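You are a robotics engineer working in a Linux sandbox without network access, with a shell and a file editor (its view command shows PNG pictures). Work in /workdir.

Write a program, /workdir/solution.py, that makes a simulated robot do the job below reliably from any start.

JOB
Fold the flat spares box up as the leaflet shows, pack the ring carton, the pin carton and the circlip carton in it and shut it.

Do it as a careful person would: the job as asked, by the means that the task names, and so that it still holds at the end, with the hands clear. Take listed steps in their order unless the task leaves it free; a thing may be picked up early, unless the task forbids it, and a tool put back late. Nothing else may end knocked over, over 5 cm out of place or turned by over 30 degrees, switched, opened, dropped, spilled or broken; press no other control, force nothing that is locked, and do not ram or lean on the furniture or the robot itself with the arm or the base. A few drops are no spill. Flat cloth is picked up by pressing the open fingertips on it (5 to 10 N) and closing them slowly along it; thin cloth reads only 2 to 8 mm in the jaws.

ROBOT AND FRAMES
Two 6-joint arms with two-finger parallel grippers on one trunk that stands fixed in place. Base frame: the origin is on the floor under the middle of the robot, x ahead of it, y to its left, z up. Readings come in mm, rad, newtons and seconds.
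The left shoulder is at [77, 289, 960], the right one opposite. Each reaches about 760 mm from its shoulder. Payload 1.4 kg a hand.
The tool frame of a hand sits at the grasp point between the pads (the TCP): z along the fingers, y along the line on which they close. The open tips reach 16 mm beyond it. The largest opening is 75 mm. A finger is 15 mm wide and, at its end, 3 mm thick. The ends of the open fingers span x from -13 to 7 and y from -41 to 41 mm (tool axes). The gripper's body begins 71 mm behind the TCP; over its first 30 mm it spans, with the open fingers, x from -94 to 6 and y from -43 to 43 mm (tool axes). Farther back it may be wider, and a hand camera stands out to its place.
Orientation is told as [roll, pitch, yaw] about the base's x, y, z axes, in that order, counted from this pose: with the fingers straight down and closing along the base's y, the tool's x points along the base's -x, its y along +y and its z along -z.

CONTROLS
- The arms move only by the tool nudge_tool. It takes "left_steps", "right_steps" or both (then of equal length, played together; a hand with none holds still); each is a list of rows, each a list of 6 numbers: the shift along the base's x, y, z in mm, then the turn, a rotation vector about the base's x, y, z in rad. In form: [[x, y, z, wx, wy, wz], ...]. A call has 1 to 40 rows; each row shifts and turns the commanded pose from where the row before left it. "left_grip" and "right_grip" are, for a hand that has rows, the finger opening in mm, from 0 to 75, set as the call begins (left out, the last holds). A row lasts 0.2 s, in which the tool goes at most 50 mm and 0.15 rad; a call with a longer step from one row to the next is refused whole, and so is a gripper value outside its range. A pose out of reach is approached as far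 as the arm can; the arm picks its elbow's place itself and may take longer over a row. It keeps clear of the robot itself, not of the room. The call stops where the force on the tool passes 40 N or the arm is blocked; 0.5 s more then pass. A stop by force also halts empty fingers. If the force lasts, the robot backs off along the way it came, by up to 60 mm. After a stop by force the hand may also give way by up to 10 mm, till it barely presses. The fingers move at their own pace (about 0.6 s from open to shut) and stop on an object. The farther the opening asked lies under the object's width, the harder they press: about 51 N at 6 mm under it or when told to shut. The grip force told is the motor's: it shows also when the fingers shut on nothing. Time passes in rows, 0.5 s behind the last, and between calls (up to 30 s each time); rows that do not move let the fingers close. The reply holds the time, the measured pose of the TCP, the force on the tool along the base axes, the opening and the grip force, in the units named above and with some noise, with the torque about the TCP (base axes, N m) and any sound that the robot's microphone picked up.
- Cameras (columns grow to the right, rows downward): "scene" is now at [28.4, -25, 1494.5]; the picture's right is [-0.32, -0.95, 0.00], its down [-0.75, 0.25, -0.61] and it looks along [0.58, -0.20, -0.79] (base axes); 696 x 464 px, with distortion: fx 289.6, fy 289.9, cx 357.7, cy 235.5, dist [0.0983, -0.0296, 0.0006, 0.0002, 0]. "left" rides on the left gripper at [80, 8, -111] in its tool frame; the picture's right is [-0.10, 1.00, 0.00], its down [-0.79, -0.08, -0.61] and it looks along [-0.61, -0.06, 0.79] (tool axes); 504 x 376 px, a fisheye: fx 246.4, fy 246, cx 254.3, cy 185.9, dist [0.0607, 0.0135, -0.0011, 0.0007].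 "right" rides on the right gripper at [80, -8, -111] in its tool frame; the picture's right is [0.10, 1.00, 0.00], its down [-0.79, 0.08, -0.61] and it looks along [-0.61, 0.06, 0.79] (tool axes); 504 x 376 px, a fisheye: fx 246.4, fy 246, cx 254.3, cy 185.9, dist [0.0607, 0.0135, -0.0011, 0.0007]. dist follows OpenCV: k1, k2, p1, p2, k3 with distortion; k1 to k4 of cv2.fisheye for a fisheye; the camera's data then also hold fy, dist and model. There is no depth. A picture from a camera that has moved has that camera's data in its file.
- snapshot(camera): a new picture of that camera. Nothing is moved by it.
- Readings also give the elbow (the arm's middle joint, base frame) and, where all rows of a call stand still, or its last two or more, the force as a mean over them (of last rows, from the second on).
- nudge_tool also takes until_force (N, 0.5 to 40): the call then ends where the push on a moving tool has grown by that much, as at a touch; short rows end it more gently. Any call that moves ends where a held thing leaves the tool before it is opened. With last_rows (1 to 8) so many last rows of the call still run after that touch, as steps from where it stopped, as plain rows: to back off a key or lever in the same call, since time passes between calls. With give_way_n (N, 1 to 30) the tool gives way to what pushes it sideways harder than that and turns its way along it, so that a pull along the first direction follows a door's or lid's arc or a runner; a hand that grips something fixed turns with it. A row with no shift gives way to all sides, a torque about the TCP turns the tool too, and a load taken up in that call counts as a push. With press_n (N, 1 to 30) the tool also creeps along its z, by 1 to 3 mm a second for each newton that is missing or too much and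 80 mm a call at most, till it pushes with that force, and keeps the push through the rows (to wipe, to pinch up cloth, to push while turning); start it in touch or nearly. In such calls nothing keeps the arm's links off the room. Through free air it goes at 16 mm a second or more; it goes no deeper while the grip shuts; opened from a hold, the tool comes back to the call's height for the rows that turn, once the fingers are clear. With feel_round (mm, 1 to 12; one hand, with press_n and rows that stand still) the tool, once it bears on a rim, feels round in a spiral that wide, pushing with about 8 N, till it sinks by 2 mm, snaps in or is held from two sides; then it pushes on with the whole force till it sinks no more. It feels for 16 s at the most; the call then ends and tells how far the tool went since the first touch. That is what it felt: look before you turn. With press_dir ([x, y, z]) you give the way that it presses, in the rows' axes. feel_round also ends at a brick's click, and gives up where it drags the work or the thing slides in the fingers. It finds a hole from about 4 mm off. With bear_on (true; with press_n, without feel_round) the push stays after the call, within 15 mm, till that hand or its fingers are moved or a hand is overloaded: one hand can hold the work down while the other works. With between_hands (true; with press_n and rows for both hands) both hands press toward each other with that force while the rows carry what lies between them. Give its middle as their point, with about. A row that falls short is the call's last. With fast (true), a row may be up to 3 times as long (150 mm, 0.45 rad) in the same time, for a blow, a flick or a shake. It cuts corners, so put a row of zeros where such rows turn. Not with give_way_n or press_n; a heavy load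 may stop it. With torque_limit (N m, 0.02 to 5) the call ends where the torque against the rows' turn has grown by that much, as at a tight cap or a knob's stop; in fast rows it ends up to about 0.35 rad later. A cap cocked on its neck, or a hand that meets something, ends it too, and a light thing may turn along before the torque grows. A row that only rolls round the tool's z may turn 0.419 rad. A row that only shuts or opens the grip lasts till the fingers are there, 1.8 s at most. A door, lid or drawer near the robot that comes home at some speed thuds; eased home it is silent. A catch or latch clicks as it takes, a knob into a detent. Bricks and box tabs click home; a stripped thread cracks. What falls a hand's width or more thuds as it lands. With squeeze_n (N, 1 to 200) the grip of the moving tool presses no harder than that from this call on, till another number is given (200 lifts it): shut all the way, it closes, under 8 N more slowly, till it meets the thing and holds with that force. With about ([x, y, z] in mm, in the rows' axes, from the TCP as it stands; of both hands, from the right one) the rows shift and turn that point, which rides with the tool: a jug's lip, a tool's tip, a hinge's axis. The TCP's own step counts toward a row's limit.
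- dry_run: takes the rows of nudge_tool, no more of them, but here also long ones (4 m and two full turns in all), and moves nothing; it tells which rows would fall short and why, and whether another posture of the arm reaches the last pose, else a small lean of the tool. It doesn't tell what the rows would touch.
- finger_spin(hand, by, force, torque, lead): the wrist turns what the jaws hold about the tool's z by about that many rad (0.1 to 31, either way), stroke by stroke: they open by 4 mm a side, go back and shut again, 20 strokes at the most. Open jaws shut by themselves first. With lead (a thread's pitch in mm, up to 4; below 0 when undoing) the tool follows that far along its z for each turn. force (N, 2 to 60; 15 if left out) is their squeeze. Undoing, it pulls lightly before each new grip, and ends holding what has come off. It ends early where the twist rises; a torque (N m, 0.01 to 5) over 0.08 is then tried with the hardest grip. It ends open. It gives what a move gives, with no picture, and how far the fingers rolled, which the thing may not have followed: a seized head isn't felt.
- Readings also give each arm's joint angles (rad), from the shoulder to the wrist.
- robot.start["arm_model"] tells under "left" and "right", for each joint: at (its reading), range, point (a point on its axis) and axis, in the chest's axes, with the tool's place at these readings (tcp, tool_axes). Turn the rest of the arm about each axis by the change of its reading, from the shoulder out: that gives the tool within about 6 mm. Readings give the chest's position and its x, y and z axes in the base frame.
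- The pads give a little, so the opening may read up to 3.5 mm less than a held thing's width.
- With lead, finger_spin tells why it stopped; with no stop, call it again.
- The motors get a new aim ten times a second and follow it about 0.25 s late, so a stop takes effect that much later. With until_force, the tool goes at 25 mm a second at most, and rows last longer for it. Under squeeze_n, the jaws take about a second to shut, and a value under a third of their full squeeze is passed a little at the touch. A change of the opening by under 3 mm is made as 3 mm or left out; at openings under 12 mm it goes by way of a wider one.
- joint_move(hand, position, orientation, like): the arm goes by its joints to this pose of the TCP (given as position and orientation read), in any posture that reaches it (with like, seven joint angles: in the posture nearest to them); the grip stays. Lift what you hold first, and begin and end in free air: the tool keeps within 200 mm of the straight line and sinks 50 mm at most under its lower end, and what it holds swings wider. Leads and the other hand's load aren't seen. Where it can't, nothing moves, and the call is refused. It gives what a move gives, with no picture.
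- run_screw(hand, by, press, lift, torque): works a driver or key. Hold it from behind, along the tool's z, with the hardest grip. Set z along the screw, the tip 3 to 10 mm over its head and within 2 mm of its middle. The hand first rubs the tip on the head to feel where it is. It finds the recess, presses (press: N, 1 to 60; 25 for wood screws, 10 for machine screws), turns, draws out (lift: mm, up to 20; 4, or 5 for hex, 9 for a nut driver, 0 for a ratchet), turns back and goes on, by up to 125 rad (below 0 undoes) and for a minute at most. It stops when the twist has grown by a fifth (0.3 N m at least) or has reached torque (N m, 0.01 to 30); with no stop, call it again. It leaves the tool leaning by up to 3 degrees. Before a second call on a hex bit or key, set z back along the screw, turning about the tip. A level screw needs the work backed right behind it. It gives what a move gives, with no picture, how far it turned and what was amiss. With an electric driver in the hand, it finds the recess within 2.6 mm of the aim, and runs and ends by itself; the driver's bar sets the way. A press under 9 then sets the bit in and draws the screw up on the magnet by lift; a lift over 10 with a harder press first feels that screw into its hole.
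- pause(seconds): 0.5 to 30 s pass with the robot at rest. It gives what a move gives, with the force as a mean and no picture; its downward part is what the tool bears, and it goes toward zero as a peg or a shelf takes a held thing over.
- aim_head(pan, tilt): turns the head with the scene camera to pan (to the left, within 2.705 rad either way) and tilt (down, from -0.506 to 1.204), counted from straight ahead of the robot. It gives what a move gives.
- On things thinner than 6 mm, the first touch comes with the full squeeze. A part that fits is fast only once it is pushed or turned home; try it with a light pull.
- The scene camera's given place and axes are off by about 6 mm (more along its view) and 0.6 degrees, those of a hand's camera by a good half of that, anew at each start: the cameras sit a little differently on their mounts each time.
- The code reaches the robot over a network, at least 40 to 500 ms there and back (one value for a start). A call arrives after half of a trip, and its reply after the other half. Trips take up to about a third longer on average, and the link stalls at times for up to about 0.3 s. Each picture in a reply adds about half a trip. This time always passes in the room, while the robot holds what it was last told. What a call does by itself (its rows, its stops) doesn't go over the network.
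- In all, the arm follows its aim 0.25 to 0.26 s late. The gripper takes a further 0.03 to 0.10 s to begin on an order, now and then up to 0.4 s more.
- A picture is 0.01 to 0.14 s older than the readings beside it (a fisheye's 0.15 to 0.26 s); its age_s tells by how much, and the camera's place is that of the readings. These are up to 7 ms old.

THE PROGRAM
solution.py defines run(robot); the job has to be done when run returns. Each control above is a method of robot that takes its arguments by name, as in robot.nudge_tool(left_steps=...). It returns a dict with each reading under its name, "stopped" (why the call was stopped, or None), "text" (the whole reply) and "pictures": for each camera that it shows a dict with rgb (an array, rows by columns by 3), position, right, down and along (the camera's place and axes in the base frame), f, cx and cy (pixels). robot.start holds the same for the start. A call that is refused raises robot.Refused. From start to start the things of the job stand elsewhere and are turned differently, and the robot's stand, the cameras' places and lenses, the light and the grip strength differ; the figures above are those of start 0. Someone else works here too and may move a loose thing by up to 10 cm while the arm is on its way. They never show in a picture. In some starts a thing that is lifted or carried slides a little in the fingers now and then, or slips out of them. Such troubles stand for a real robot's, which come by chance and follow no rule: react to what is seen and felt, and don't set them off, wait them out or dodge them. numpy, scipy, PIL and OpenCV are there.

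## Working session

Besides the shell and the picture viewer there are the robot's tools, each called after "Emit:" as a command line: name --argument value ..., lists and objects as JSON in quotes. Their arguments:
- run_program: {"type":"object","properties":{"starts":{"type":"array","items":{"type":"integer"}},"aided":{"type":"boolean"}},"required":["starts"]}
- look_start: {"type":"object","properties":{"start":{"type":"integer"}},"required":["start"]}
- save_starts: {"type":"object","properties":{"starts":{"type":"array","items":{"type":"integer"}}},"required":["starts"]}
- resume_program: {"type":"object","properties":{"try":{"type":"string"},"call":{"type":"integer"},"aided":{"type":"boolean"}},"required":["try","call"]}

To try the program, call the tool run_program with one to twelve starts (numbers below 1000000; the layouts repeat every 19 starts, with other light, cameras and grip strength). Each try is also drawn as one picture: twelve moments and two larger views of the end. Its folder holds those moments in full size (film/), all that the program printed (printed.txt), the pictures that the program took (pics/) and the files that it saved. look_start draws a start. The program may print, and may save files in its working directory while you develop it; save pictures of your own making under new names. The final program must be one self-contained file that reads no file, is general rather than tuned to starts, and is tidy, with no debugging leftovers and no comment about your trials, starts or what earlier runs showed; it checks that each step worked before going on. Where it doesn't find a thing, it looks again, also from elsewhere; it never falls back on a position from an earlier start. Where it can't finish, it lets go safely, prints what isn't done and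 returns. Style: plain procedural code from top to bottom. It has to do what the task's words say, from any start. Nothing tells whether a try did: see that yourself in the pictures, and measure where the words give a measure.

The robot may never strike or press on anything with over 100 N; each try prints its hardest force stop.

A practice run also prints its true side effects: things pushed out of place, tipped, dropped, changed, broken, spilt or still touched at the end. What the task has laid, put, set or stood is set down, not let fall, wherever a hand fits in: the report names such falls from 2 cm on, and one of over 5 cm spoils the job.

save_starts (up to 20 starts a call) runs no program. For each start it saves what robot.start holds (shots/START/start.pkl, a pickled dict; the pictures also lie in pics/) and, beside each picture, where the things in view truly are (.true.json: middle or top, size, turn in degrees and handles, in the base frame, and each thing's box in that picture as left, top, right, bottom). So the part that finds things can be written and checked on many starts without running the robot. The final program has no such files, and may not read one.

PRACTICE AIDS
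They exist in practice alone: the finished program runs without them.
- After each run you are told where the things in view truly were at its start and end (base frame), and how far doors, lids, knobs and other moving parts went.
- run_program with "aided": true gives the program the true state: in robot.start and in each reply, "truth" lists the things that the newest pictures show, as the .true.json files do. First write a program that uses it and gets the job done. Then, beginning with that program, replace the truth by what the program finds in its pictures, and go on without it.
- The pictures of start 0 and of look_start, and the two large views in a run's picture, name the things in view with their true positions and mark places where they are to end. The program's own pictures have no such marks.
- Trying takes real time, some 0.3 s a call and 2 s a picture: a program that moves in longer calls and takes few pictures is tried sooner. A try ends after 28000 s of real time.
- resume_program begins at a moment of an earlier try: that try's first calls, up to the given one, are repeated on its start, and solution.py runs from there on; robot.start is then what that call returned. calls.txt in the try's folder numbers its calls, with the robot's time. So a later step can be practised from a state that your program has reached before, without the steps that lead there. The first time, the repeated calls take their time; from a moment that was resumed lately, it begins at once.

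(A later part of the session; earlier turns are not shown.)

```bash
cd /workdir; cat src/a_base.py src/b_state.py src/i_pry.py src/i_fold.py
```

```text
"""Folds a flat mailer box, packs three cartons in it and shuts it.

Lengths are in mm and angles in rad unless a name says otherwise. A pose is a
pair (position, rotation matrix) in the robot's base frame. The box frame has
its origin in the middle of the floor panel, u along the creases of the front
and back walls, v toward the lid and w up.
"""
from types import SimpleNamespace

import cv2
import numpy as np
from scipy.spatial.transform import Rotation

HANDS = ("left", "right")
OTHER = {"left": "right", "right": "left"}
EX, EY, EZ = np.eye(3)
DOWN = np.diag([-1.0, 1.0, -1.0])
DEG = np.pi / 180


class Failed(Exception):
    """A step of the job could not be done."""


# ---------------------------------------------------------------- geometry

def unit(v):
    v = np.asarray(v, float)
    return v / np.maximum(np.linalg.norm(v, axis=-1, keepdims=True), 1e-12)


def turn(rotvec):
    return Rotation.from_rotvec(rotvec).as_matrix()


def turn_between(start, end):
    return Rotation.from_matrix(end @ np.swapaxes(start, -1, -2)).as_rotvec()


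def spin(axis, angle):
    """Rotation matrices about base axis 0, 1 or 2."""
    angle = np.asarray(angle, float)
    i, j = (axis + 1) % 3, (axis + 2) % 3
    m = np.zeros(angle.shape + (3, 3))
    m[..., axis, axis] = 1
    m[..., i, i] = m[..., j, j] = np.cos(angle)
    m[..., j, i] = np.sin(angle)
    m[..., i, j] = -np.sin(angle)
    return m


def place(pose, points):
    return np.asarray(points, float) @ pose[1].T + pose[0]


def local(pose, points):
    return (np.asarray(points, float) - pose[0]) @ pose[1]


def turned(rot, points):
    return np.einsum("...ij,nj->...ni", rot, points)


def heading_of(way):
    return np.arctan2(way[1], way[0])


def between(table, at):
    """Rows of a table at fractional indices."""
    return np.stack([np.interp(at, np.arange(len(table)), column) for column in table.T], -1)


def wrap(angle):
    return (angle + np.pi) % (2 * np.pi) - np.pi


def project(lens, pose, points):
    """Pixels of base-frame points for a camera at pose."""
    q = local(pose, points)
    d = lens["dist"]
    if lens["model"] == "fisheye":
        r = np.hypot(q[..., 0], q[..., 1])
        angle = np.minimum(np.arctan2(r, q[..., 2]), 1.9)
        t = angle ** 2
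        scale = angle * (1 + t * (d[0] + t * (d[1] + t * (d[2] + t * d[3])))) / np.maximum(r, 1e-9)
        x, y = q[..., 0] * scale, q[..., 1] * scale
    else:
        depth = np.maximum(q[..., 2], 1.0)
        a, b = q[..., 0] / depth, q[..., 1] / depth
        t = np.minimum(a * a + b * b, 3.0)
        k = 1 + t * (d[0] + t * (d[1] + t * d[4]))
        x = a * k + 2 * d[2] * a * b + d[3] * (t + 2 * a * a)
        y = b * k + 2 * d[3] * a * b + d[2] * (t + 2 * b * b)
    return np.stack([lens["f"] * x + lens["cx"], lens["fy"] * y + lens["cy"]], -1)


def told_pose(picture):
    u, _, vt = np.linalg.svd(np.array([picture[k] for k in ("right", "down", "along")], float).T)
    return np.array(picture["position"], float), u @ vt


# ---------------------------------------------------------------- the arms

ARM_BASE = {"left": np.array([60.0, 300.0, 960.0]), "right": np.array([60.0, -300.0, 960.0])}
SHOULDER, UPPER_ARM, WRIST_DROP = 20.0, 264.0, 74.0
FOREARM = np.array([245.0, 0.0, 60.0])
WRIST_IN_TOOL = np.array([-44.0, 0.0, -166.3])
JOINT_LOW = np.array([-2.5, -1.536, 0.035, -1.536, -1.536, -2.059])
JOINT_HIGH = np.array([2.5, 2.059, 3.054, 1.536, 1.536, 2.059])
LINK_MASS = np.array([1.3, 0.95, 0.45, 0.4, 0.75])


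def chain(hand, q):
    """Tool position and rotation, and a point on and the axis of each joint."""
    q = np.asarray(q, float)
    yaw = spin(2, q[..., 0])
    fore = q[..., 1] + q[..., 2] - np.pi / 2
    pitch = yaw @ spin(1, fore + q[..., 3] - np.pi / 2)
    side = pitch @ spin(0, q[..., 4])
    rot = side @ spin(2, q[..., 5]) @ DOWN
    shoulder = ARM_BASE[hand] + yaw[..., 0] * SHOULDER
    elbow = shoulder + (yaw @ spin(1, q[..., 1]))[..., 2] * UPPER_ARM
    knuckle = elbow + yaw @ spin(1, fore) @ FOREARM
    wrist = knuckle - pitch[..., 2] * WRIST_DROP
    points = np.stack([ARM_BASE[hand] + 0 * wrist, shoulder, elbow, knuckle, wrist, wrist], -2)
    axes = np.stack([yaw[..., 2], yaw[..., 1], yaw[..., 1], yaw[..., 1], pitch[..., 0], side[..., 2]], -2)
    return wrist - rot @ WRIST_IN_TOOL, rot, points, axes


def solve_joints(hand, position, rot):
    """Joint angles for tool poses, and how far (rad) they stay inside their ranges."""
    wrist = position + rot @ WRIST_IN_TOOL - ARM_BASE[hand]
    q0 = np.arctan2(wrist[..., 1], wrist[..., 0])
    m = spin(2, -q0) @ rot @ DOWN
    q4 = -np.arcsin(np.clip(m[..., 1, 2], -1, 1))
    pitch = np.arctan2(m[..., 0, 2], m[..., 2, 2])
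    q5 = np.arctan2(m[..., 1, 0], m[..., 1, 1])
    r = np.hypot(wrist[..., 0], wrist[..., 1]) - SHOULDER + WRIST_DROP * np.sin(pitch)
    z = wrist[..., 2] + WRIST_DROP * np.cos(pitch)
    fore = np.linalg.norm(FOREARM)
    cos_bend = (r * r + z * z - UPPER_ARM ** 2 - fore ** 2) / (2 * UPPER_ARM * fore)
    bend = np.arccos(np.clip(cos_bend, -1, 1))
    q1 = np.arctan2(r, z) - np.arctan2(fore * np.sin(bend), UPPER_ARM + fore * np.cos(bend))
    q2 = bend + np.arctan2(FOREARM[2], FOREARM[0])
    q = np.stack([q0, q1, q2, pitch - q1 - q2 + np.pi, q4, q5], -1)
    room = np.minimum(q - JOINT_LOW, JOINT_HIGH - q).min(-1)
    return q, np.minimum(room, bend - 0.2 - np.maximum(cos_bend - 1, 0) * 3)


def gravity_load(hand, q):
    """Rough torque (N m) of the arm's weight about each joint."""
    tool, _, points, axes = chain(hand, q)
    ends = np.concatenate([points[..., 1:5, :], (0.75 * points[..., 5, :] + 0.25 * tool)[..., None, :],
                           (0.45 * points[..., 5, :] + 0.55 * tool)[..., None, :]], -2)
    middles = (ends[..., :-1, :] + ends[..., 1:, :]) / 2
    lever = middles[..., None, :, :] - points[..., :, None, :]
    carried = np.arange(1, 6)[None, :] >= np.arange(6)[:, None]
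    moment = (lever * (carried * LINK_MASS)[..., None]).sum(-2)
    return -9.81e-3 * (moment[..., 1] * axes[..., 0] - moment[..., 0] * axes[..., 1])


def twist_matrix(points, axes, at):
    """Shift and turn of the point at for a unit turn about each axis."""
    return np.vstack([np.cross(axes, at - points).T, axes.T])


# The hand, in tool axes. A finger is a claw: rows give z, its x from and to, and its thickness.
FINGER = np.array([[16, -5, 6, 2.5], [8, -11, 6.7, 3.5], [0, -18, 7.3, 6], [-10, -27, 8, 8.5], [-22, -37, 9, 12],
                   [-40, -55, 10.5, 19], [-50, -75, 11.5, 24], [-62, -94, 12, 25]])
TIP = np.array([0.5, 0.0, 16.0])


def finger_points(opening, side):
    z = np.array([16, 12, 8, 4, 0, -5, -10, -16, -22, -28, -34, -40, -45, -50, -56, -62.0])
    back, front, thick = (np.interp(-z, -FINGER[:, 0], FINGER[:, k]) for k in (1, 2, 3))
    return np.array([[x, side * (opening / 2 + y), z[i]] for i in range(len(z))
                     for x in np.linspace(back[i], front[i], 2 + int((front[i] - back[i]) / 25))
                     for y in (0, thick[i])])


def grid_points(xs, ys, zs):
    return np.stack(np.meshgrid(xs, ys, zs), -1).reshape(-1, 3).astype(float)


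PALM = grid_points(np.linspace(-94, 15, 5), np.linspace(-48, 48, 5), [-63, -92])
BARREL = np.array([[-44 + 32 * np.cos(a), 32 * np.sin(a), z]
                   for a in np.arange(8) * np.pi / 4 for z in (-120, -160, -195)])
CAMERA_BODY = np.vstack([grid_points([68, 108], [-25, 25], [-102, -142]), grid_points([15, 40], [-6, 6], [-120])])


def hand_parts(opening):
    return [finger_points(opening, 1), finger_points(opening, -1), PALM, BARREL, CAMERA_BODY]


# ---------------------------------------------------------------- the box

HALF_CARD = 1.5
WALL_U, WALL_V, WALL_H = 96.5, 71.5, 48.1


def mirrored(half):
    return half + [(-u, v) for u, v in half[::-1]]


def box_panels():
    """Name, parent, a point of its crease, the way it extends from there, and its flat outline."""
    panels = [("floor", None, (0, 0), (0, 0), mirrored([(96.5, -71.5), (96.5, 71.5)]))]
    for s, tag in ((-1, "-"), (1, "+")):
        side = [(96.5, -68.3), (144.6, -68.3), (144.6, 68.3), (96.5, 68.3)]
        front = [(99.8, -68.3), (99.8, -126.8), (132, -126.8), (142.7, -107), (142.7, -68.3)]
        back = [(99.8, 68.3), (142.4, 68.3), (142.4, 105), (132.2, 124), (99.8, 124)]
        panels += [("side" + tag, "floor", (s * 96.5, 0), (s, 0), [(s * u, v) for u, v in side]),
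                   ("front ear" + tag, "side" + tag, (0, -68.3), (0, -1), [(s * u, v) for u, v in front]),
                   ("back ear" + tag, "side" + tag, (0, 68.3), (0, 1), [(s * u, v) for u, v in back])]
    panels += [("front", "floor", (0, -71.5), (0, -1), mirrored([(97.8, -119.6), (97.8, -71.5)])),
               ("rim", "front", (0, -119.6), (0, -1), mirrored([(94, -126.6), (94, -119.6)])),
               ("inner", "rim", (0, -126.6), (0, -1), mirrored([(91, -170.6), (94, -126.6)])),
               ("back", "floor", (0, 71.5), (0, 1), mirrored([(96, 71.5), (96, 119.6)])),
               ("lid", "back", (0, 119.6), (0, 1), mirrored([(92, 119.6), (92, 252.6)])),
               ("flap", "lid", (0, 252.6), (0, 1), mirrored([(86, 252.6), (75.5, 292)]))]
    wing = [(92, 127), (104, 130.5), (112, 138.3), (122, 152.3), (131.4, 171), (131.4, 231), (92, 245)]
    for s, tag in ((-1, "-"), (1, "+")):
        panels.append(("wing" + tag, "lid", (s * 92, 0), (s, 0), [(s * u, v) for u, v in wing]))
    names = [p[0] for p in panels]
    made = []
    for name, parent, point, way, outline in panels:
        corners = np.array(outline, float)
        ahead = np.roll(corners, -1, 0) - corners
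        normals = unit(ahead[:, ::-1] * [1, -1])
        normals *= np.sign(((corners - corners.mean(0)) * normals).sum(1))[:, None]
        index = len(made)
        made.append(SimpleNamespace(
            name=name, parent=names.index(parent) if parent else -1, point=np.array([*point, 0.0]),
            way=np.array([*way, 0.0]), axis=np.cross([*way, 0.0], EZ), corners=corners, normals=normals,
            limits=(corners * normals).sum(1),
            line=(made[names.index(parent)].line + [index]) if parent else []))
    return made


PANELS = box_panels()
INDEX = {p.name: i for i, p in enumerate(PANELS)}
TAG = {-1: "-", 1: "+"}
FRONT_PANELS = ("front", "rim", "inner", "front ear-", "front ear+")
LOCKED_PANELS = FRONT_PANELS + ("side-", "side+")
MOVED_BY = np.array([[k in p.line for k in range(1, len(PANELS))] for p in PANELS])


def panel_poses(box, folds):
    """Pose of every panel's flat coordinates; folds has the crease angle of each panel but the floor."""
    poses = [box]
    for panel, angle in zip(PANELS[1:], folds):
        rot = turn(panel.axis * angle)
        parent = poses[panel.parent]
        poses.append((place(parent, panel.point - rot @ panel.point), parent[1] @ rot))
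    return poses


def outside(panel, flat_points):
    """How far points of a panel's plane lie outside its outline (below 0: inside)."""
    beyond = panel.normals @ flat_points[..., :2].reshape(-1, 2).T - panel.limits[:, None]
    return beyond.max(0).reshape(flat_points.shape[:-1])


def panel_distance(panel, pose, points):
    q = local(pose, points)
    return np.sqrt(np.maximum(outside(panel, q), 0) ** 2 + q[..., 2] ** 2) - HALF_CARD


def ray_depths(poses, eye, points, grow=0.0):
    """For each panel, where the rays from eye meet it, as a share of the way to points."""
    depths = np.full((len(PANELS), len(points)), np.inf)
    for k, (panel, pose) in enumerate(zip(PANELS, poses)):
        start = local(pose, eye)
        way = (points - eye) @ pose[1]
        share = -start[2] / np.where(np.abs(way[:, 2]) < 1e-9, 1e-9, way[:, 2])
        hit = (share > 0) & (outside(panel, start + way * share[:, None]) < grow)
        depths[k, hit] = share[hit]
    return depths


def outline_samples(step=5.0):
    """Points on the panels' edges: panel, place, outward normal, and whether the edge is a crease."""
    rows = []
    for k, panel in enumerate(PANELS):
        for a, b, normal in zip(panel.corners, np.roll(panel.corners, -1, 0), panel.normals):
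            length = np.linalg.norm(b - a)
            beyond = (a + b) / 2 + 0.5 * normal
            own = k > 0 and outside(PANELS[panel.parent], beyond) < 0
            if any(c.parent == k and outside(c, beyond) < 0 for c in PANELS) or length < 9:
                continue
            for s in np.linspace(3, length - 3, max(2, int(length / step))):
                p = a + (b - a) * s / length
                if panel.name == "inner" and normal[1] < -0.9:
                    if min(abs(abs(p[0]) - 35.5), abs(abs(p[0]) - 68.5)) < 3:
                        continue
                    p = p - [0, 3.1 * (35.5 < abs(p[0]) < 68.5)]
                rows.append([k, *p, 0, *normal, 0, own])
    rows = np.array(rows)
    return SimpleNamespace(panel=rows[:, 0].astype(int), at=rows[:, 1:4], normal=rows[:, 4:7], crease=rows[:, 7] > 0)


EDGES = outline_samples()

# ---------------------------------------------------------------- what is known
# One Kalman filter holds the box's pose, its crease angles, the head camera's error and, for each
# arm, the errors that lie between its motors' readings and its true hand and camera.

FOLDS, HEAD = slice(6, 20), slice(20, 26)
STAND = [0, 1, 5]  # the box's x, y and yaw
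JOINT_TERMS = 7
ARM_SPREAD = np.concatenate([
    [.015, .015, .015, .04, .04, .04], [.002, .002, .002, .003, .003, .003], [.008] * 6, [.008] * 6,
    [0, .001, .002, .01, .02, .02], [.002, .001, .001, .002, .002, .003], [0, 0, 0, .003, .003, .003],
    [3, 3, 3, .006, .006, .006], [2.5, 2.5, 2.5, .005, .005, .005]]) + 1e-6
ARM = {hand: slice(26 + i * len(ARM_SPREAD), 26 + (i + 1) * len(ARM_SPREAD)) for i, hand in enumerate(HANDS)}
HOME_JOINTS = np.array([0.0, 0.5, 1.6, 0.8, 0.0, 0.0])
TABLE_GUESS = 740.0
JOINT_LAG = np.array([.007, .006, .016, .016, .014, .013])
LAG_PER_LOAD = np.array([0, .0019, 0, .003, 0, 0])
JOINT_STIFFNESS = np.array([80.0, 80.0, 80.0, 10.0, 10.0, 10.0])  # N m per rad between aim and reading
JOINT_FLEX = np.array([.0006, .0006, .0012, .008, .009, .009])     # rad per N m between reading and link


def told_tool(reply, hand):
    rot = Rotation.from_euler("xyz", reply[hand + "_orientation"]).as_matrix() @ DOWN
    return np.array(reply[hand + "_position"], float), rot


def new_job(robot):
    start = robot.start
    spread = np.concatenate([[1, 1, 15, 1e-4, 1e-4, 1e-2], [1e-3] * 14, [4, 4, 6, .008, .008, .008],
                             ARM_SPREAD, ARM_SPREAD])
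    job = SimpleNamespace(robot=robot, x=np.zeros(len(spread)), cov=np.diag(spread ** 2), arms={}, reply=start,
                          cartons={}, packed={}, leaflet=(np.array([3000.0, 0, 0]), np.eye(3)), table=None,
                          footing=None,
                          clicks=0, locked=False, random=np.random.default_rng(0), variety=0.0, tried=[])
    job.x[2] = TABLE_GUESS + HALF_CARD
    for hand in HANDS:
        tool = told_tool(start, hand)
        camera = told_pose(start["pictures"][hand])
< truncated lines 341-626 >
...y = poses[panel.parent][1].T @ poses[k][1] @ panel.way
    return np.arctan2(way[2], way @ panel.way)


def push_along(job, plan, track, stride, most, stray):
    """Pushes a panel along a track, a stride (mm) at a time, and harder (by most N at most) while the finger trails.

    The track has points of the plan's tip, the forces there and the panel's normals. It ends where the finger
    is more than stray off the track. Returns the index reached and the last force.
    """
    fine = np.linspace(0, len(track.points) - 1, 400)
    points = between(track.points, fine)
    length = np.r_[0, np.cumsum(np.linalg.norm(np.diff(points, axis=0), axis=1))]
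    at, extra, steer, stalls = 0, 0.0, np.zeros(3), 0
    for _ in range(int(length[-1] / stride) + 8):
        goal = min(np.searchsorted(length, length[at] + stride), len(fine) - 1)
        rows = np.linspace(fine[at], fine[goal], 5)[1:]
        forces = between(track.forces, rows) + extra * between(track.normals, rows) + steer
        rots = turn(between(getattr(track, "turns", 0 * track.points), rows)) @ plan.rot
        through(job, plan.hand, between(track.points, rows), rots, plan.tip, forces, forces)
        here = tip_place(job, plan.hand, plan.tip)
        before, at = at, np.linalg.norm(points - here, axis=1).argmin()
        stalled = length[at] < length[before] + 1
        stalls = stalls + (stalled and (extra >= most or length[at] > length[-1] - 5))
        if np.linalg.norm(here - points[at]) > stray or length[at] > length[-1] - 1.5 or stalls > 1:
            break
        extra = np.clip(extra + 0.13 * (length[goal] - length[at] - 1) + 0.6 * stalled, -1, most)
        steer = np.clip(steer + track.steering * (points[at] - here), -2, 2)
    return fine[at], forces[-1]


def pad_foot(rots, inward):
    """For open fingers, the outer of which stands on the table: the tool's point at the foot of its pad."""
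    sides = -np.sign(rots[:, :, 1] @ inward)
    points = np.einsum("nij,nkj->nki", rots, claw_points(WIDE, [1]) * np.stack([1 + 0 * sides, sides, 1 + 0 * sides], 1)[:, None])
    heights = points[..., 2] - points[..., 2].min(1, keepdims=True)
    rows = np.arange(len(rots))
    pick = np.where(heights <= 2.5, points @ inward, -np.inf).argmax(1)
    return np.einsum("nji,nj->ni", rots, points[rows, pick] - heights[rows, pick, None] * EZ)


def lift_arc(job, lift, spot, shares):
    """The track of an edge's lower corner at shares of a lift, with the stages and the ways out."""
    rises = lift.rise * np.asarray(shares, float)
    angles = fold(job, lift.crease) + rises
    giving = np.minimum(rises / (12 * DEG), 1) + 0.25 * np.maximum(rises / (12 * DEG) - 1, 0) ** 0.7
    stages = [folded(job, {lift.crease: angle, **{name: fold(job, name) + most * give for name, most in lift.giving.items()}})
              for angle, give in zip(angles, giving)]
    points = np.array([place(poses[INDEX[lift.panel]], [*spot, -HALF_CARD]) for poses in stages])
    crease, pose = PANELS[INDEX[lift.crease]], stages[0][INDEX[lift.crease]]
    axis = pose[1] @ crease.axis
    normals = unit(np.cross(axis, points - place(pose, crease.point)))
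    ways = np.cross(normals, axis)
    need = crease_moment(lift.crease) / lever(lift.crease, spot)
    bending = need * np.interp(rises, [0, 0.2, 0.6], [0, 1, 1.15])
    thrust = max(3.2 + 1.7 * need, 6.5) + 0.5 * min(job.variety, 2) + 0 * angles
    if points[0, 2] > table_height(job) + 3.5:
        thrust = np.interp(angles, [0.5, 1.1], [2.2 + 0.9 * need, 1.0 + 0.3 * need])
    return SimpleNamespace(stages=stages, points=points, ways=ways, normals=normals, steering=0.0, angles=angles,
                           depth=np.clip(points[0, 2] - table_height(job), 0, 11),
                           forces=bending[:, None] * normals - thrust[:, None] * ways)


def plan_lift(job, lift):
    options = []
    for spot in lift.spots:
        arc = lift_arc(job, lift, spot, [0, 0, 0.35, 0.7, 1])
        stages, points, ways, forces = arc.stages, arc.points - arc.depth * EZ, arc.ways, arc.forces
        points[0], forces[0] = points[0] + 10 * ways[0] + 20 * EZ, 0
        # The hand is turned a little, so that the lowest corner of the pad meets the edge first.
        askew, lean = grid_points([0, 6, 13], np.arange(-45, 46, 9), [0])[:, :2].T
        choices = np.concatenate([tool_choices(heading_of(-ways[0]) + a * DEG * np.sign(b), [6, 9, 14], [b], [90, 270], False)
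                                  for a, b in zip(askew, lean)])
        awkward = np.repeat(0.06 * np.abs(askew - 6), 6) + 2 * (1 + choices[:, 2, 2]) + 8 * np.abs(choices[:, 2, 1]) - 0.8
        tips = pad_foot(choices, -ways[0])
        rots = np.repeat(choices[:, None], len(points), 1)
        positions = points - np.einsum("nkij,nj->nki", rots, tips)
        for hand in HANDS:
            rated = path_costs(job, hand, positions, rots, WIDE, stages, forces, [lift.panel])
            rated.costs += awkward[rated.keep]
            options += [SimpleNamespace(hand=hand, cost=rated.costs[i], balls=rated.balls[i], aimed=rated.aimed[i],
                                        rot=choices[rated.keep[i]], tip=tips[rated.keep[i]], at=spot,
                                        points=points[1:], forces=forces[1:]) for i in best_few(rated, 5)]
    return pair_up(job, options, lift.support, stages[1:])


def touch_down(job, hand, point, rot, tip):
    """Lowers a fingertip at a point of the table till it sinks no more. Returns whether it met anything."""
    through(job, hand, [point + up * EZ for up in (13, 8, 4, 1, -2)], rot, tip, rest=1)
    for depth in (6, 10, 14):
        before = tip_place(job, hand, tip)[2]
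        through(job, hand, [point - (depth - 2) * EZ, point - depth * EZ], rot, tip)
        if before - tip_place(job, hand, tip)[2] < 1.0 and tip_place(job, hand, tip)[2] > point[2] - depth + 4:
            return True
    return False


def meet_edge(job, plan, arc):
    """Sets the outer fingertip down beside an edge and slides it home. Returns where it is, from the edge."""
    hand, rot, tip = plan.hand, plan.rot, plan.tip
    foot, out = arc.points[0] - arc.depth * EZ, unit(arc.ways[0] * [1, 1, 0])
    if arc.depth > 10:
        through(job, hand, [foot + 8 * out + up * EZ for up in (14, 6, 2, 0)], rot, tip)
        on_table = False
    else:
        on_table = touch_down(job, hand, foot + 6 * out, rot, tip)
    here = tip_place(job, hand, tip)
    goal = np.r_[foot[:2], here[2] if on_table else max(here[2], foot[2] - 9)]
    share = np.minimum(np.arange(1, 9) / 5, 1)[:, None]
    forces = -2.5 * share * out
    if on_table:
        forces = between(np.array([-4 * EZ, -7 * out - 4.5 * EZ, arc.forces[0] - 1.5 * EZ]), [0, .3, .6, .8, 1, 1, 1.5, 2])
    through(job, hand, here + share * (goal - here), rot, tip, forces, forces)
    miss = tip_place(job, hand, tip) - arc.points[0]
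    return miss - max(miss @ out - 2, 0) * out


def lift_edge(job, lift, plan):
    """Pushes the pad of an open finger against a low edge and carries it up by friction."""
    hand, rot, tip = plan.hand, plan.rot, plan.tip
    take_hold(job, plan)
    arc = lift_arc(job, lift, plan.at, [0])
    travel(job, hand, at_tip(arc.points[0] + 8 * unit(arc.ways[0] * [1, 1, 0]) + 20 * EZ, rot, tip), WIDE)
    glance(job, hand)
    arc = lift_arc(job, lift, plan.at, np.linspace(0, 1, 13))
    angles = arc.angles
    arc.points = arc.points + meet_edge(job, plan, arc)
    reached, force = push_along(job, plan, arc, lift.stride * (1 if arc.depth < 3.5 else 1.5), 2.5,
                                6 + 0.7 * arc.depth)
    wait(job, 2)
    back = between(arc.points, reached * np.array([1, 0.9, 0.75, 0.6]))
    out = unit(arc.ways[0] * [1, 1, 0])
    leaving = [*back[:2], back[2] + 2 * out, back[3] + 9 * out, back[3] + 12 * out + 12 * EZ, back[3] + 12 * out + 28 * EZ]
    fading = np.outer([0.55, 0.25, 0, 0, 0, 0], force)
    through(job, hand, leaving, rot, tip, fading, fading, free=True)
    expect(job, lift.crease, max(angles[0], 0.6 * np.interp(reached, np.arange(13), angles) - 0.06), 14 * DEG)
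    doubt(job, set(PANELS[INDEX[lift.panel]].line) - {INDEX[lift.crease]}, 2 * DEG)
    glance(job, hand)


def touch_positions(rots, points, edge_point, outward, push, depth):
    """Tool positions at which the finger (its points) reaches depth past a panel's edge and just touches it,
    and how far from its end it touches."""
    along = np.cross(outward, push)
    axis = rots[..., 2] - (rots[..., 2] @ along)[:, None] * along
    inward = np.where((axis @ push < 0)[:, None], unit(axis), -outward)
    sideways = np.cross(along, -inward)
    cloud = turned(rots, points)
    deep, lead = np.einsum("cnj,cj->cn", cloud, inward), np.einsum("cnj,cj->cn", cloud, sideways)
    deepest = deep.max(1)
    counted = deep > deepest[:, None] - depth
    lead = np.where(counted, lead, -np.inf)
    near = np.exp((lead - lead.max(1, keepdims=True)) / 0.7)
    middle = (near * (cloud @ along)).sum(1) / near.sum(1)
    short = deepest - (near * deep).sum(1) / near.sum(1)
    return (edge_point + inward * (depth - deepest)[:, None] - sideways * (lead.max(1) + HALF_CARD)[:, None]
            - along * middle[:, None]), short


def stroke_stages(job, stroke, count):
    """The panels' poses at even steps of a stroke, and the size of its push at each."""
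    angles = np.array([list(key.values()) for key in stroke.keys])
    length = np.r_[0, np.cumsum(np.abs(np.diff(angles, axis=0)).max(1) + 1e-6)]
    steps = np.linspace(0, length[-1], count)
    stages = [folded(job, {name: np.interp(s, length, angles[:, k]) for k, name in enumerate(stroke.keys[0])})
              for s in steps]
    return stages, np.interp(steps, length, stroke.pushes)


def stroke_path(job, stroke, spot, rots, points, stages, sizes):
    """Tool positions and forces (candidate, stage) of a push on a panel."""
    positions, forces, shorts = [], [], []
    for poses, size in zip(stages, sizes):
        origin, axes = poses[INDEX[stroke.panel]]
        outward, push = axes @ stroke.outward, axes[:, 2]
        position, short = touch_positions(rots, points, place((origin, axes), [*spot, 0]), outward, push, stroke.depth)
        low = position[:, 2] + turned(rots, points[points[:, 2] == 16])[..., 2].min(1) - table_height(job)
        positions.append(position + np.maximum(4 - low, 0)[:, None] * EZ)
        slant = -(rots[..., 2] @ push) / np.maximum(-(rots[..., 2] @ outward) - 0.15, 0.01)
        forces.append(size * (push - np.clip(slant + 0.3, 0, stroke.thrust)[:, None] * outward))
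        shorts.append(short)
    return np.stack(positions, 1), np.stack(forces, 1), np.stack(shorts, 1)


def entry_shift(stroke, stages, rots):
    """From where the finger first touches to where it waits, clear of the panel."""
    push = stages[0][INDEX[stroke.panel]][1][:, 2]
    across = push - (rots[..., 2] @ push)[..., None] * rots[..., 2]
    return -9 * unit(across * [1, 1, 0])


def plan_stroke(job, stroke):
    stages, sizes = stroke_stages(job, stroke, 5)
    normals = np.array([poses[INDEX[stroke.panel]][1][:, 2] for poses in stages])
    choices = tool_choices(heading_of(normals.sum(0)), np.arange(-42, 43, 14), np.arange(-42, 43, 14), np.arange(0, 360, 30))
    points = claw_points(0)[::3]
    options = []
    for spot in stroke.spots:
        contacts = np.array([place(poses[INDEX[stroke.panel]], [*spot, 0]) for poses in stages])
        for hand in HANDS:
            near = choices[motor_joints(job, hand, contacts[2] - choices @ TIP, choices)[1] > -0.15]
            if len(near) == 0:
                continue
            positions, forces, shorts = stroke_path(job, stroke, spot, near, points, stages, sizes)
            waiting = positions[:, :1] + entry_shift(stroke, stages, near)[:, None] + 25 * EZ
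            rated = path_costs(job, hand, np.concatenate([waiting, positions], 1),
                               np.repeat(near[:, None], len(stages) + 1, 1), 0, stages[:1] + stages,
                               np.concatenate([0 * waiting, forces], 1), [stroke.panel], FINGER_SIDE != 0)
            near, positions, forces = near[rated.keep], positions[rated.keep], forces[rated.keep]
            reach = np.linalg.norm(positions + (near @ TIP)[:, None] - contacts, axis=-1)
            rated.costs += (1.5 * (1 + near[:, 2, 2]) + 0.12 * ((reach / stroke.depth - 1) ** 2).sum(1)
                            + 2 * np.maximum(-(near[:, :, 2] @ normals[:2].T) - 0.85, 0).sum(1)
                            + stroke.by_tip * (shorts[rated.keep, :2].mean(1) / stroke.depth
                                               + 3.3 * np.maximum(-(near[:, :, 2] @ normals[0]) - 0.25, 0)))
            options += [SimpleNamespace(hand=hand, cost=rated.costs[i], balls=rated.balls[i], aimed=rated.aimed[i],
                                        rot=near[i], tip=np.zeros(3), at=spot, points=contacts, forces=forces[i])
                        for i in best_few(rated, 6)]
    return pair_up(job, options, stroke.support, stages)


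def play_stroke(job, stroke, plan):
    """Pushes a panel round with the shut fingers, holds it till the crease has set, and lets it come back."""
    hand, rot = plan.hand, plan.rot
    take_hold(job, plan)
    for last in (False, True):
        stages, sizes = stroke_stages(job, stroke, 20)
        positions, forces, _ = (a[0] for a in stroke_path(job, stroke, plan.at, rot[None], claw_points(0), stages, sizes))
        waiting = positions[0] + entry_shift(stroke, stages, rot)
        if not last:
            travel(job, hand, (waiting + 25 * EZ, rot), 0)
            glance(job, hand)
    normals = np.array([poses[INDEX[stroke.panel]][1][:, 2] for poses in stages])
    forces *= np.minimum(np.arange(1, len(stages) + 1) / 3, 1)[:, None]
    through(job, hand, [waiting + 22 * EZ, waiting + 12 * EZ, waiting + 4 * EZ, waiting, positions[0]], rot, plan.tip)
    track = SimpleNamespace(points=positions, forces=forces, normals=normals, steering=0.08)
    reached, force = push_along(job, plan, track, stroke.stride, stroke.extra, 14)
    wait(job, 4)
    back = np.linspace(reached, stroke.back * reached, 10)[1:]
    fading = (force @ between(normals, reached)) * np.linspace(0.7, -0.3, len(back)).clip(0)
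    points = between(positions, back) + np.outer(np.linspace(0, stroke.rise, len(back)), EZ)
    leaving = points[-1] - 5 * between(normals, back[-1]) * [1, 1, 0]
    fading = np.vstack([fading[:, None] * between(normals, back), np.zeros((3, 3))])
    through(job, hand, [*points, leaving, leaving + 12 * EZ, leaving + 26 * EZ], rot, plan.tip, fading, fading, free=True)
    held = np.interp(reached, np.arange(len(stages)), [crease_angle(poses, INDEX[stroke.panel]) for poses in stages])
    expect(job, stroke.panel, max(fold(job, stroke.panel), KEPT_SHARE * held), 18 * DEG)
    doubt(job, PANELS[INDEX[stroke.panel]].line[:-1], 7 * DEG)
    doubt(job, [k for k, panel in enumerate(PANELS) if panel.parent == INDEX[stroke.panel]], 10 * DEG)
    glance(job, hand)
```

```bash
cd /workdir; cat src/k_walls.py
```

```text
# ---------------------------------------------------------------- walls and ears

FLAT_STANDS = [(420, 50, 0)]  # x, y and yaw (degrees) at which the hands get at the flat box well


def pry_move(crease, panel, spots, tops, attempt):
    """tops are the tilts (degrees) to which the hand may go, the best first."""
    return SimpleNamespace(planner=plan_pry, player=pry_edge, liked=FLAT_STANDS, fair=3.3, crease=crease, panel=panel,
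                           spots=np.array(spots, float), tops=np.array(tops) * DEG, squeeze=(9, 8, 12)[attempt % 3])


def lift_move(crease, panel, spots, rise, giving=None, stride=10):
    return SimpleNamespace(planner=plan_lift, player=lift_edge, liked=FLAT_STANDS, fair=3.5, support="floor",
                           crease=crease, panel=panel, spots=np.array(spots, float), rise=rise * DEG,
                           giving=giving or {}, stride=stride)


def stroke_move(panel, keys, pushes, spots, depth, by_tip=0, stride=24, thrust=0, extra=1.2, back=0.25, rise=0):
    """keys are the crease angles that the stroke passes, pushes the forces there."""
    return SimpleNamespace(planner=plan_stroke, player=play_stroke, liked=FLAT_STANDS, fair=3.5, support="floor",
                           panel=panel, keys=keys, pushes=pushes, spots=np.array(spots, float),
                           outward=np.sign(spots[0][0]) * EX, depth=depth, by_tip=by_tip, stride=stride,
                           thrust=thrust, extra=extra, back=back, rise=rise)


def side_move(job, s, attempt=0):
    name = "side" + TAG[s]
    now, spots = fold(job, name), [(s * 144.6, v) for v in (0, -45, 45)]
    if now < 3 * DEG:
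        return pry_move(name, name, [(s * 144.6, v) for v in (0, -35, 35)], [36, 24], attempt)
    if now < 28 * DEG:
        return lift_move(name, name, spots, 68)
    return stroke_move(name, [{name: now}, {name: 135 * DEG}], [3, 3.4], spots, 11, stride=18, thrust=1, extra=2.2, rise=35)


def raise_sides(job):
    for s in sorted(TAG, key=lambda s: plan_pry(job, side_move(job, s)).total):
        name, misses = "side" + TAG[s], 0
        while fold(job, name) < 70 * DEG:
            if misses > 7:
                raise Failed("a side wall does not stand up")
            before = fold(job, name)
            try_move(job, side_move(job, s, misses), misses)
            misses += fold(job, name) < before + 5 * DEG


def ear_move(job, end, s, attempt):
    name, wall = end + " ear" + TAG[s], "side" + TAG[s]
    now, upright = fold(job, name), fold(job, wall)
    keys = [{name: now, wall: upright},
            {name: now + 20 * DEG, wall: max(upright, 88 * DEG) if now < 40 * DEG else upright},
            {name: max(90 * DEG, now + 25 * DEG), wall: upright},
            {name: min(132 + 10 * attempt, 150) * DEG, wall: upright - 5 * DEG}]
    return stroke_move(name, keys, [0.9] * 4, [(s * 141, 114.3 * (1 if end == "back" else -1))], 27, by_tip=3, back=0.3)


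def fold_ears(job):
    for end in ("front", "back"):
        for s in TAG:
            for attempt in range(6):
                if fold(job, end + " ear" + TAG[s]) > 65 * DEG:
                    break
                try_move(job, ear_move(job, end, s, attempt), attempt)
            else:
                raise Failed("an ear does not stay folded in")
    square_sides(job, 72 * DEG)


def square_sides(job, least):
    """Pushes the side walls upright if they lean out."""
    for s in TAG:
        name = "side" + TAG[s]
        if fold(job, name) < least:
            spots = [(s * 144.6, v) for v in (0, -30, 30)]
            try_move(job, stroke_move(name, [{name: fold(job, name)}, {name: 92 * DEG}], [1, 1.5], spots, 11, extra=1), 0)


def front_edge_height(job):
    return place(present_panels(job)[INDEX["inner"]], [0, -170.6, 0])[2] - job.x[2]


def front_move(job, attempt):
    spots = [(u, -170.6) for u in (0, -15, 15)]
    if front_edge_height(job) > 3:
        return lift_move("front", "inner", spots, 76 - 0.8 * fold(job, "front") / DEG)
    if attempt % 4 == 3:
        return lift_move("front", "inner", spots, 36)
    return pry_move("rim", "inner", spots, [30, 22], attempt)


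def raise_front(job):
    misses = 0
    while fold(job, "front") < 24 * DEG:
        if misses > 9:
            raise Failed("the front wall does not come up")
        before = front_edge_height(job)
        try_move(job, front_move(job, misses), misses)
        misses += front_edge_height(job) < before + 3


# ---------------------------------------------------------------- rolling the inner wall over

ROLL_OPENING = 66.0


def roll_track(job, stages, sizes, u):
    """The track on which a fingertip curls the inner front wall over."""
    poses = [stage[INDEX["inner"]] for stage in stages]
    normals = np.array([pose[1][:, 2] for pose in poses])
    points = np.array([place(pose, [u, -158, -HALF_CARD]) for pose in poses])
    back = np.clip(normals @ box_pose(job.x)[1][:, 1], 0, 1)[:, None]
    return SimpleNamespace(points=points - normals * back * (2.5 + 3 * back ** 4), normals=normals,
                           forces=sizes[:, None] * normals, steering=0.1)


def plan_roll(job, move):
    inward = box_pose(job.x)[1][:, 1]
    stages, sizes = stroke_stages(job, move, 6)
    choices = tool_choices(heading_of(inward), [0], np.arange(-45, 46, 7.5), [90, 270], False)
    tips = lowest_point(choices) * [1, 0, 1] + np.sign(choices[:, :, 1] @ inward)[:, None] * EY * ROLL_OPENING / 2
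    tips[np.abs(choices[:, 2, 0]) < 0.01, 0] = TIP[0]
    options = []
    for u in (0, -12, 12):
        track = roll_track(job, stages, sizes, u)
        points = np.vstack([track.points, in_box(job, [[u, -32, 52], [u, -46, 6], [0, -34, 74]])])
        forces = np.vstack([track.forces, np.outer([-14, -4, 0], EZ)])
        rots = np.repeat(choices[:, None], len(points), 1)
        positions = points - np.einsum("nkij,nj->nki", rots, tips)
        for hand in HANDS:
            rated = path_costs(job, hand, positions, rots, ROLL_OPENING, stages, forces, ["inner", "rim"], FINGER_SIDE != 0)
            rated.costs += 5 * (1 + choices[rated.keep, 2, 2]) + 0.01 * abs(u)
            options += [SimpleNamespace(hand=hand, cost=rated.costs[i], balls=rated.balls[i], aimed=rated.aimed[i],
                                        rot=choices[rated.keep[i]], tip=tips[rated.keep[i]], at=u,
                                        points=track.points, forces=track.forces) for i in best_few(rated, 5)]
    return pair_up(job, options, "floor", stages)


def box_tip(job, plan):
    return local(box_pose(job.x), tip_place(job, plan.hand, plan.tip))


def lean_on(job, plan, point, force, rows=5):
    """Takes the plan's tip to a point, while its push changes to force (both in the box frame)."""
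    forces = np.linspace(plan.force, box_pose(job.x)[1] @ force, rows + 1)[1:]
    points = np.linspace(tip_place(job, plan.hand, plan.tip), in_box(job, point), rows + 1)[1:]
    plan.force = forces[-1]
    through(job, plan.hand, points, plan.rot, plan.tip, forces, forces)


def capture_ears(job, plan):
    """Eases and presses the inner wall by turns till it has drawn the side walls in and slips past the ears."""
    pull = 2.5
    for _ in range(8):
        _, ahead, height = box_tip(job, plan)
        if height < 42:
            return
        if ahead < -46:
            lean_on(job, plan, [plan.at, ahead, 70], [0, 0, 0], 3)
        lean_on(job, plan, [plan.at, -39, min(height + 10, 67)], [0, 0.7, -1.2], 4)
        wait(job, 1)
        lean_on(job, plan, [plan.at, -37, min(height, 60)], [0, 0, -6], 3)
        lean_on(job, plan, [plan.at, -39, min(height, 56) - 3], [0, -pull, -14], 3)
        for _ in range(3):
            if box_tip(job, plan)[2] > 42:
                wait(job, 4)
        pull = np.clip(pull + 0.15 * (box_tip(job, plan)[1] + 42), 0.5, 4)
    raise Failed("the inner wall does not go down")


def pinch_rolled(job, plan):
    """Shuts the jaws on the feet of the inner and the front wall. Tells whether they have come together."""
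    hand, arm, middle = plan.hand, job.arms[plan.hand], plan.tip * [1, 0, 1]
    lean_on(job, plan, [plan.at, -46, 4], [0, -4, -5])
    lean_on(job, plan, [plan.at, -46, 3], [0, -4, -4])
    arm.gripping = True
    for opening, squeeze in ((30, 20), (0, 20), (0, 35), (0, 50), (0, 50), (0, 50)):
        path = line(tool_pose(job, hand), at_tip(in_box(job, [plan.at, -68, 3]), plan.rot, middle), tip=middle, rows=5)
        follow(job, {hand: path}, {hand: opening}, rest=3, pushes={hand: -(3 if squeeze < 40 else 1) * EZ}, squeeze_n=squeeze)
        if arm.opening < 13:
            return arm.opening > 5
    return False


def roll_over(job, move, plan):
    """Curls the inner wall over with one finger of the open hand, and pinches it against the front wall."""
    hand, rot, tip = plan.hand, plan.rot, plan.tip
    take_hold(job, plan)
    behind = plan.points[0] - 12 * unit(plan.forces[0] * [1, 1, 0])
    travel(job, hand, at_tip(behind + 20 * EZ, rot, tip), ROLL_OPENING)
    glance(job, hand)
    move.keys[0] = {name: fold(job, name) for name in move.keys[0]}
    track = roll_track(job, *stroke_stages(job, move, 30), plan.at)
    inward = box_pose(job.x)[1][:, 1]
    through(job, hand, [track.points[0] - a * inward + b * EZ for a, b in ((14, 10), (12, 0), (5, 0), (0, 0))], rot, tip)
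    expect(job, "front", 55 * DEG, 25 * DEG)
    expect_curl(job, 50 * DEG, 35 * DEG)
    doubt(job, [INDEX[name] for name in ("side-", "side+", "front ear-", "front ear+")], 10 * DEG)
    plan.force = push_along(job, plan, track, 14, 1, 16)[1]
    capture_ears(job, plan)
    caught = pinch_rolled(job, plan)
    open_jaws(job, hand, PINCH_OPENING if caught else WIDE)
    if not caught:
        raise Failed("the inner wall was not caught")
    for name, angle in (("front", 90), ("rim", 78), ("inner", 101), ("side-", 88.5), ("side+", 88.5),
                        ("front ear-", 90), ("front ear+", 90)):
        expect(job, name, angle * DEG, 2 * DEG)
    stand_off(job, hand, 68)
    press_tabs(job, hand, rot)


def press_tabs(job, hand, rot):
    """Presses on the rim till both tabs have clicked home."""
    plan = SimpleNamespace(hand=hand, rot=rot, tip=lowest_point(rot), force=np.zeros(3))
    slide(job, hand, at_tip(in_box(job, [0, -67, 72]), rot, plan.tip), 12, grip=0, tip=plan.tip, rest=2)
    glance(job, hand)
    for u in (0, -25, 25):
        lean_on(job, plan, [u, -67.5, 62], [0, 0, 0])
        lean_on(job, plan, [u, -67.5, 56], [0, 0, 0], 2)
        for force in (3, 8, 14, 20):
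            lean_on(job, plan, [u, -67.5, 50], [0, 0, -force])
            if job.clicks >= 2 and force > 3:
                break
        lean_on(job, plan, [u, -67.5, 52], [0, 0, 0])
        lean_on(job, plan, [u, -67.5, 72], [0, 0, 0])
        if job.clicks >= 2:
            break
    glance(job, hand)
    job.locked = job.clicks >= 2 and fold(job, "front") > 84 * DEG


def roll_move(job):
    names = ("front", "rim", "inner")
    keys = [{name: fold(job, name) for name in names}]
    keys += [{name: max(angle * DEG, fold(job, name)) for name, angle in zip(names, angles)}
             for angles in ((90, 6, 5), (94, 30, 14), (94, 58, 20))]
    return SimpleNamespace(planner=plan_roll, player=roll_over, liked=FLAT_STANDS, fair=3.5, panel="inner", keys=keys,
                           pushes=[0.5, 2.3, 4.5, 6])


def lock_front(job):
    job.clicks = 0
    for attempt in range(6):
        square_sides(job, 66 * DEG)
        raise_front(job)
        try_move(job, roll_move(job), attempt)
        if job.locked:
            return
    raise Failed("the inner wall's tabs have not clicked home")


def back_ear_move(job, s):
    name = "back ear" + TAG[s]
    keys = [{name: fold(job, name)}, {name: 110 * DEG}, {name: 155 * DEG}]
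    return stroke_move(name, keys, [0.4, 0.9, 1], [(s * 141, 110.3)], 20, back=0.2)


def square_back_ears(job):
    for s in TAG:
        for attempt in range(2):
            if fold(job, "back ear" + TAG[s]) < 84 * DEG:
                try_move(job, back_ear_move(job, s), attempt)
```

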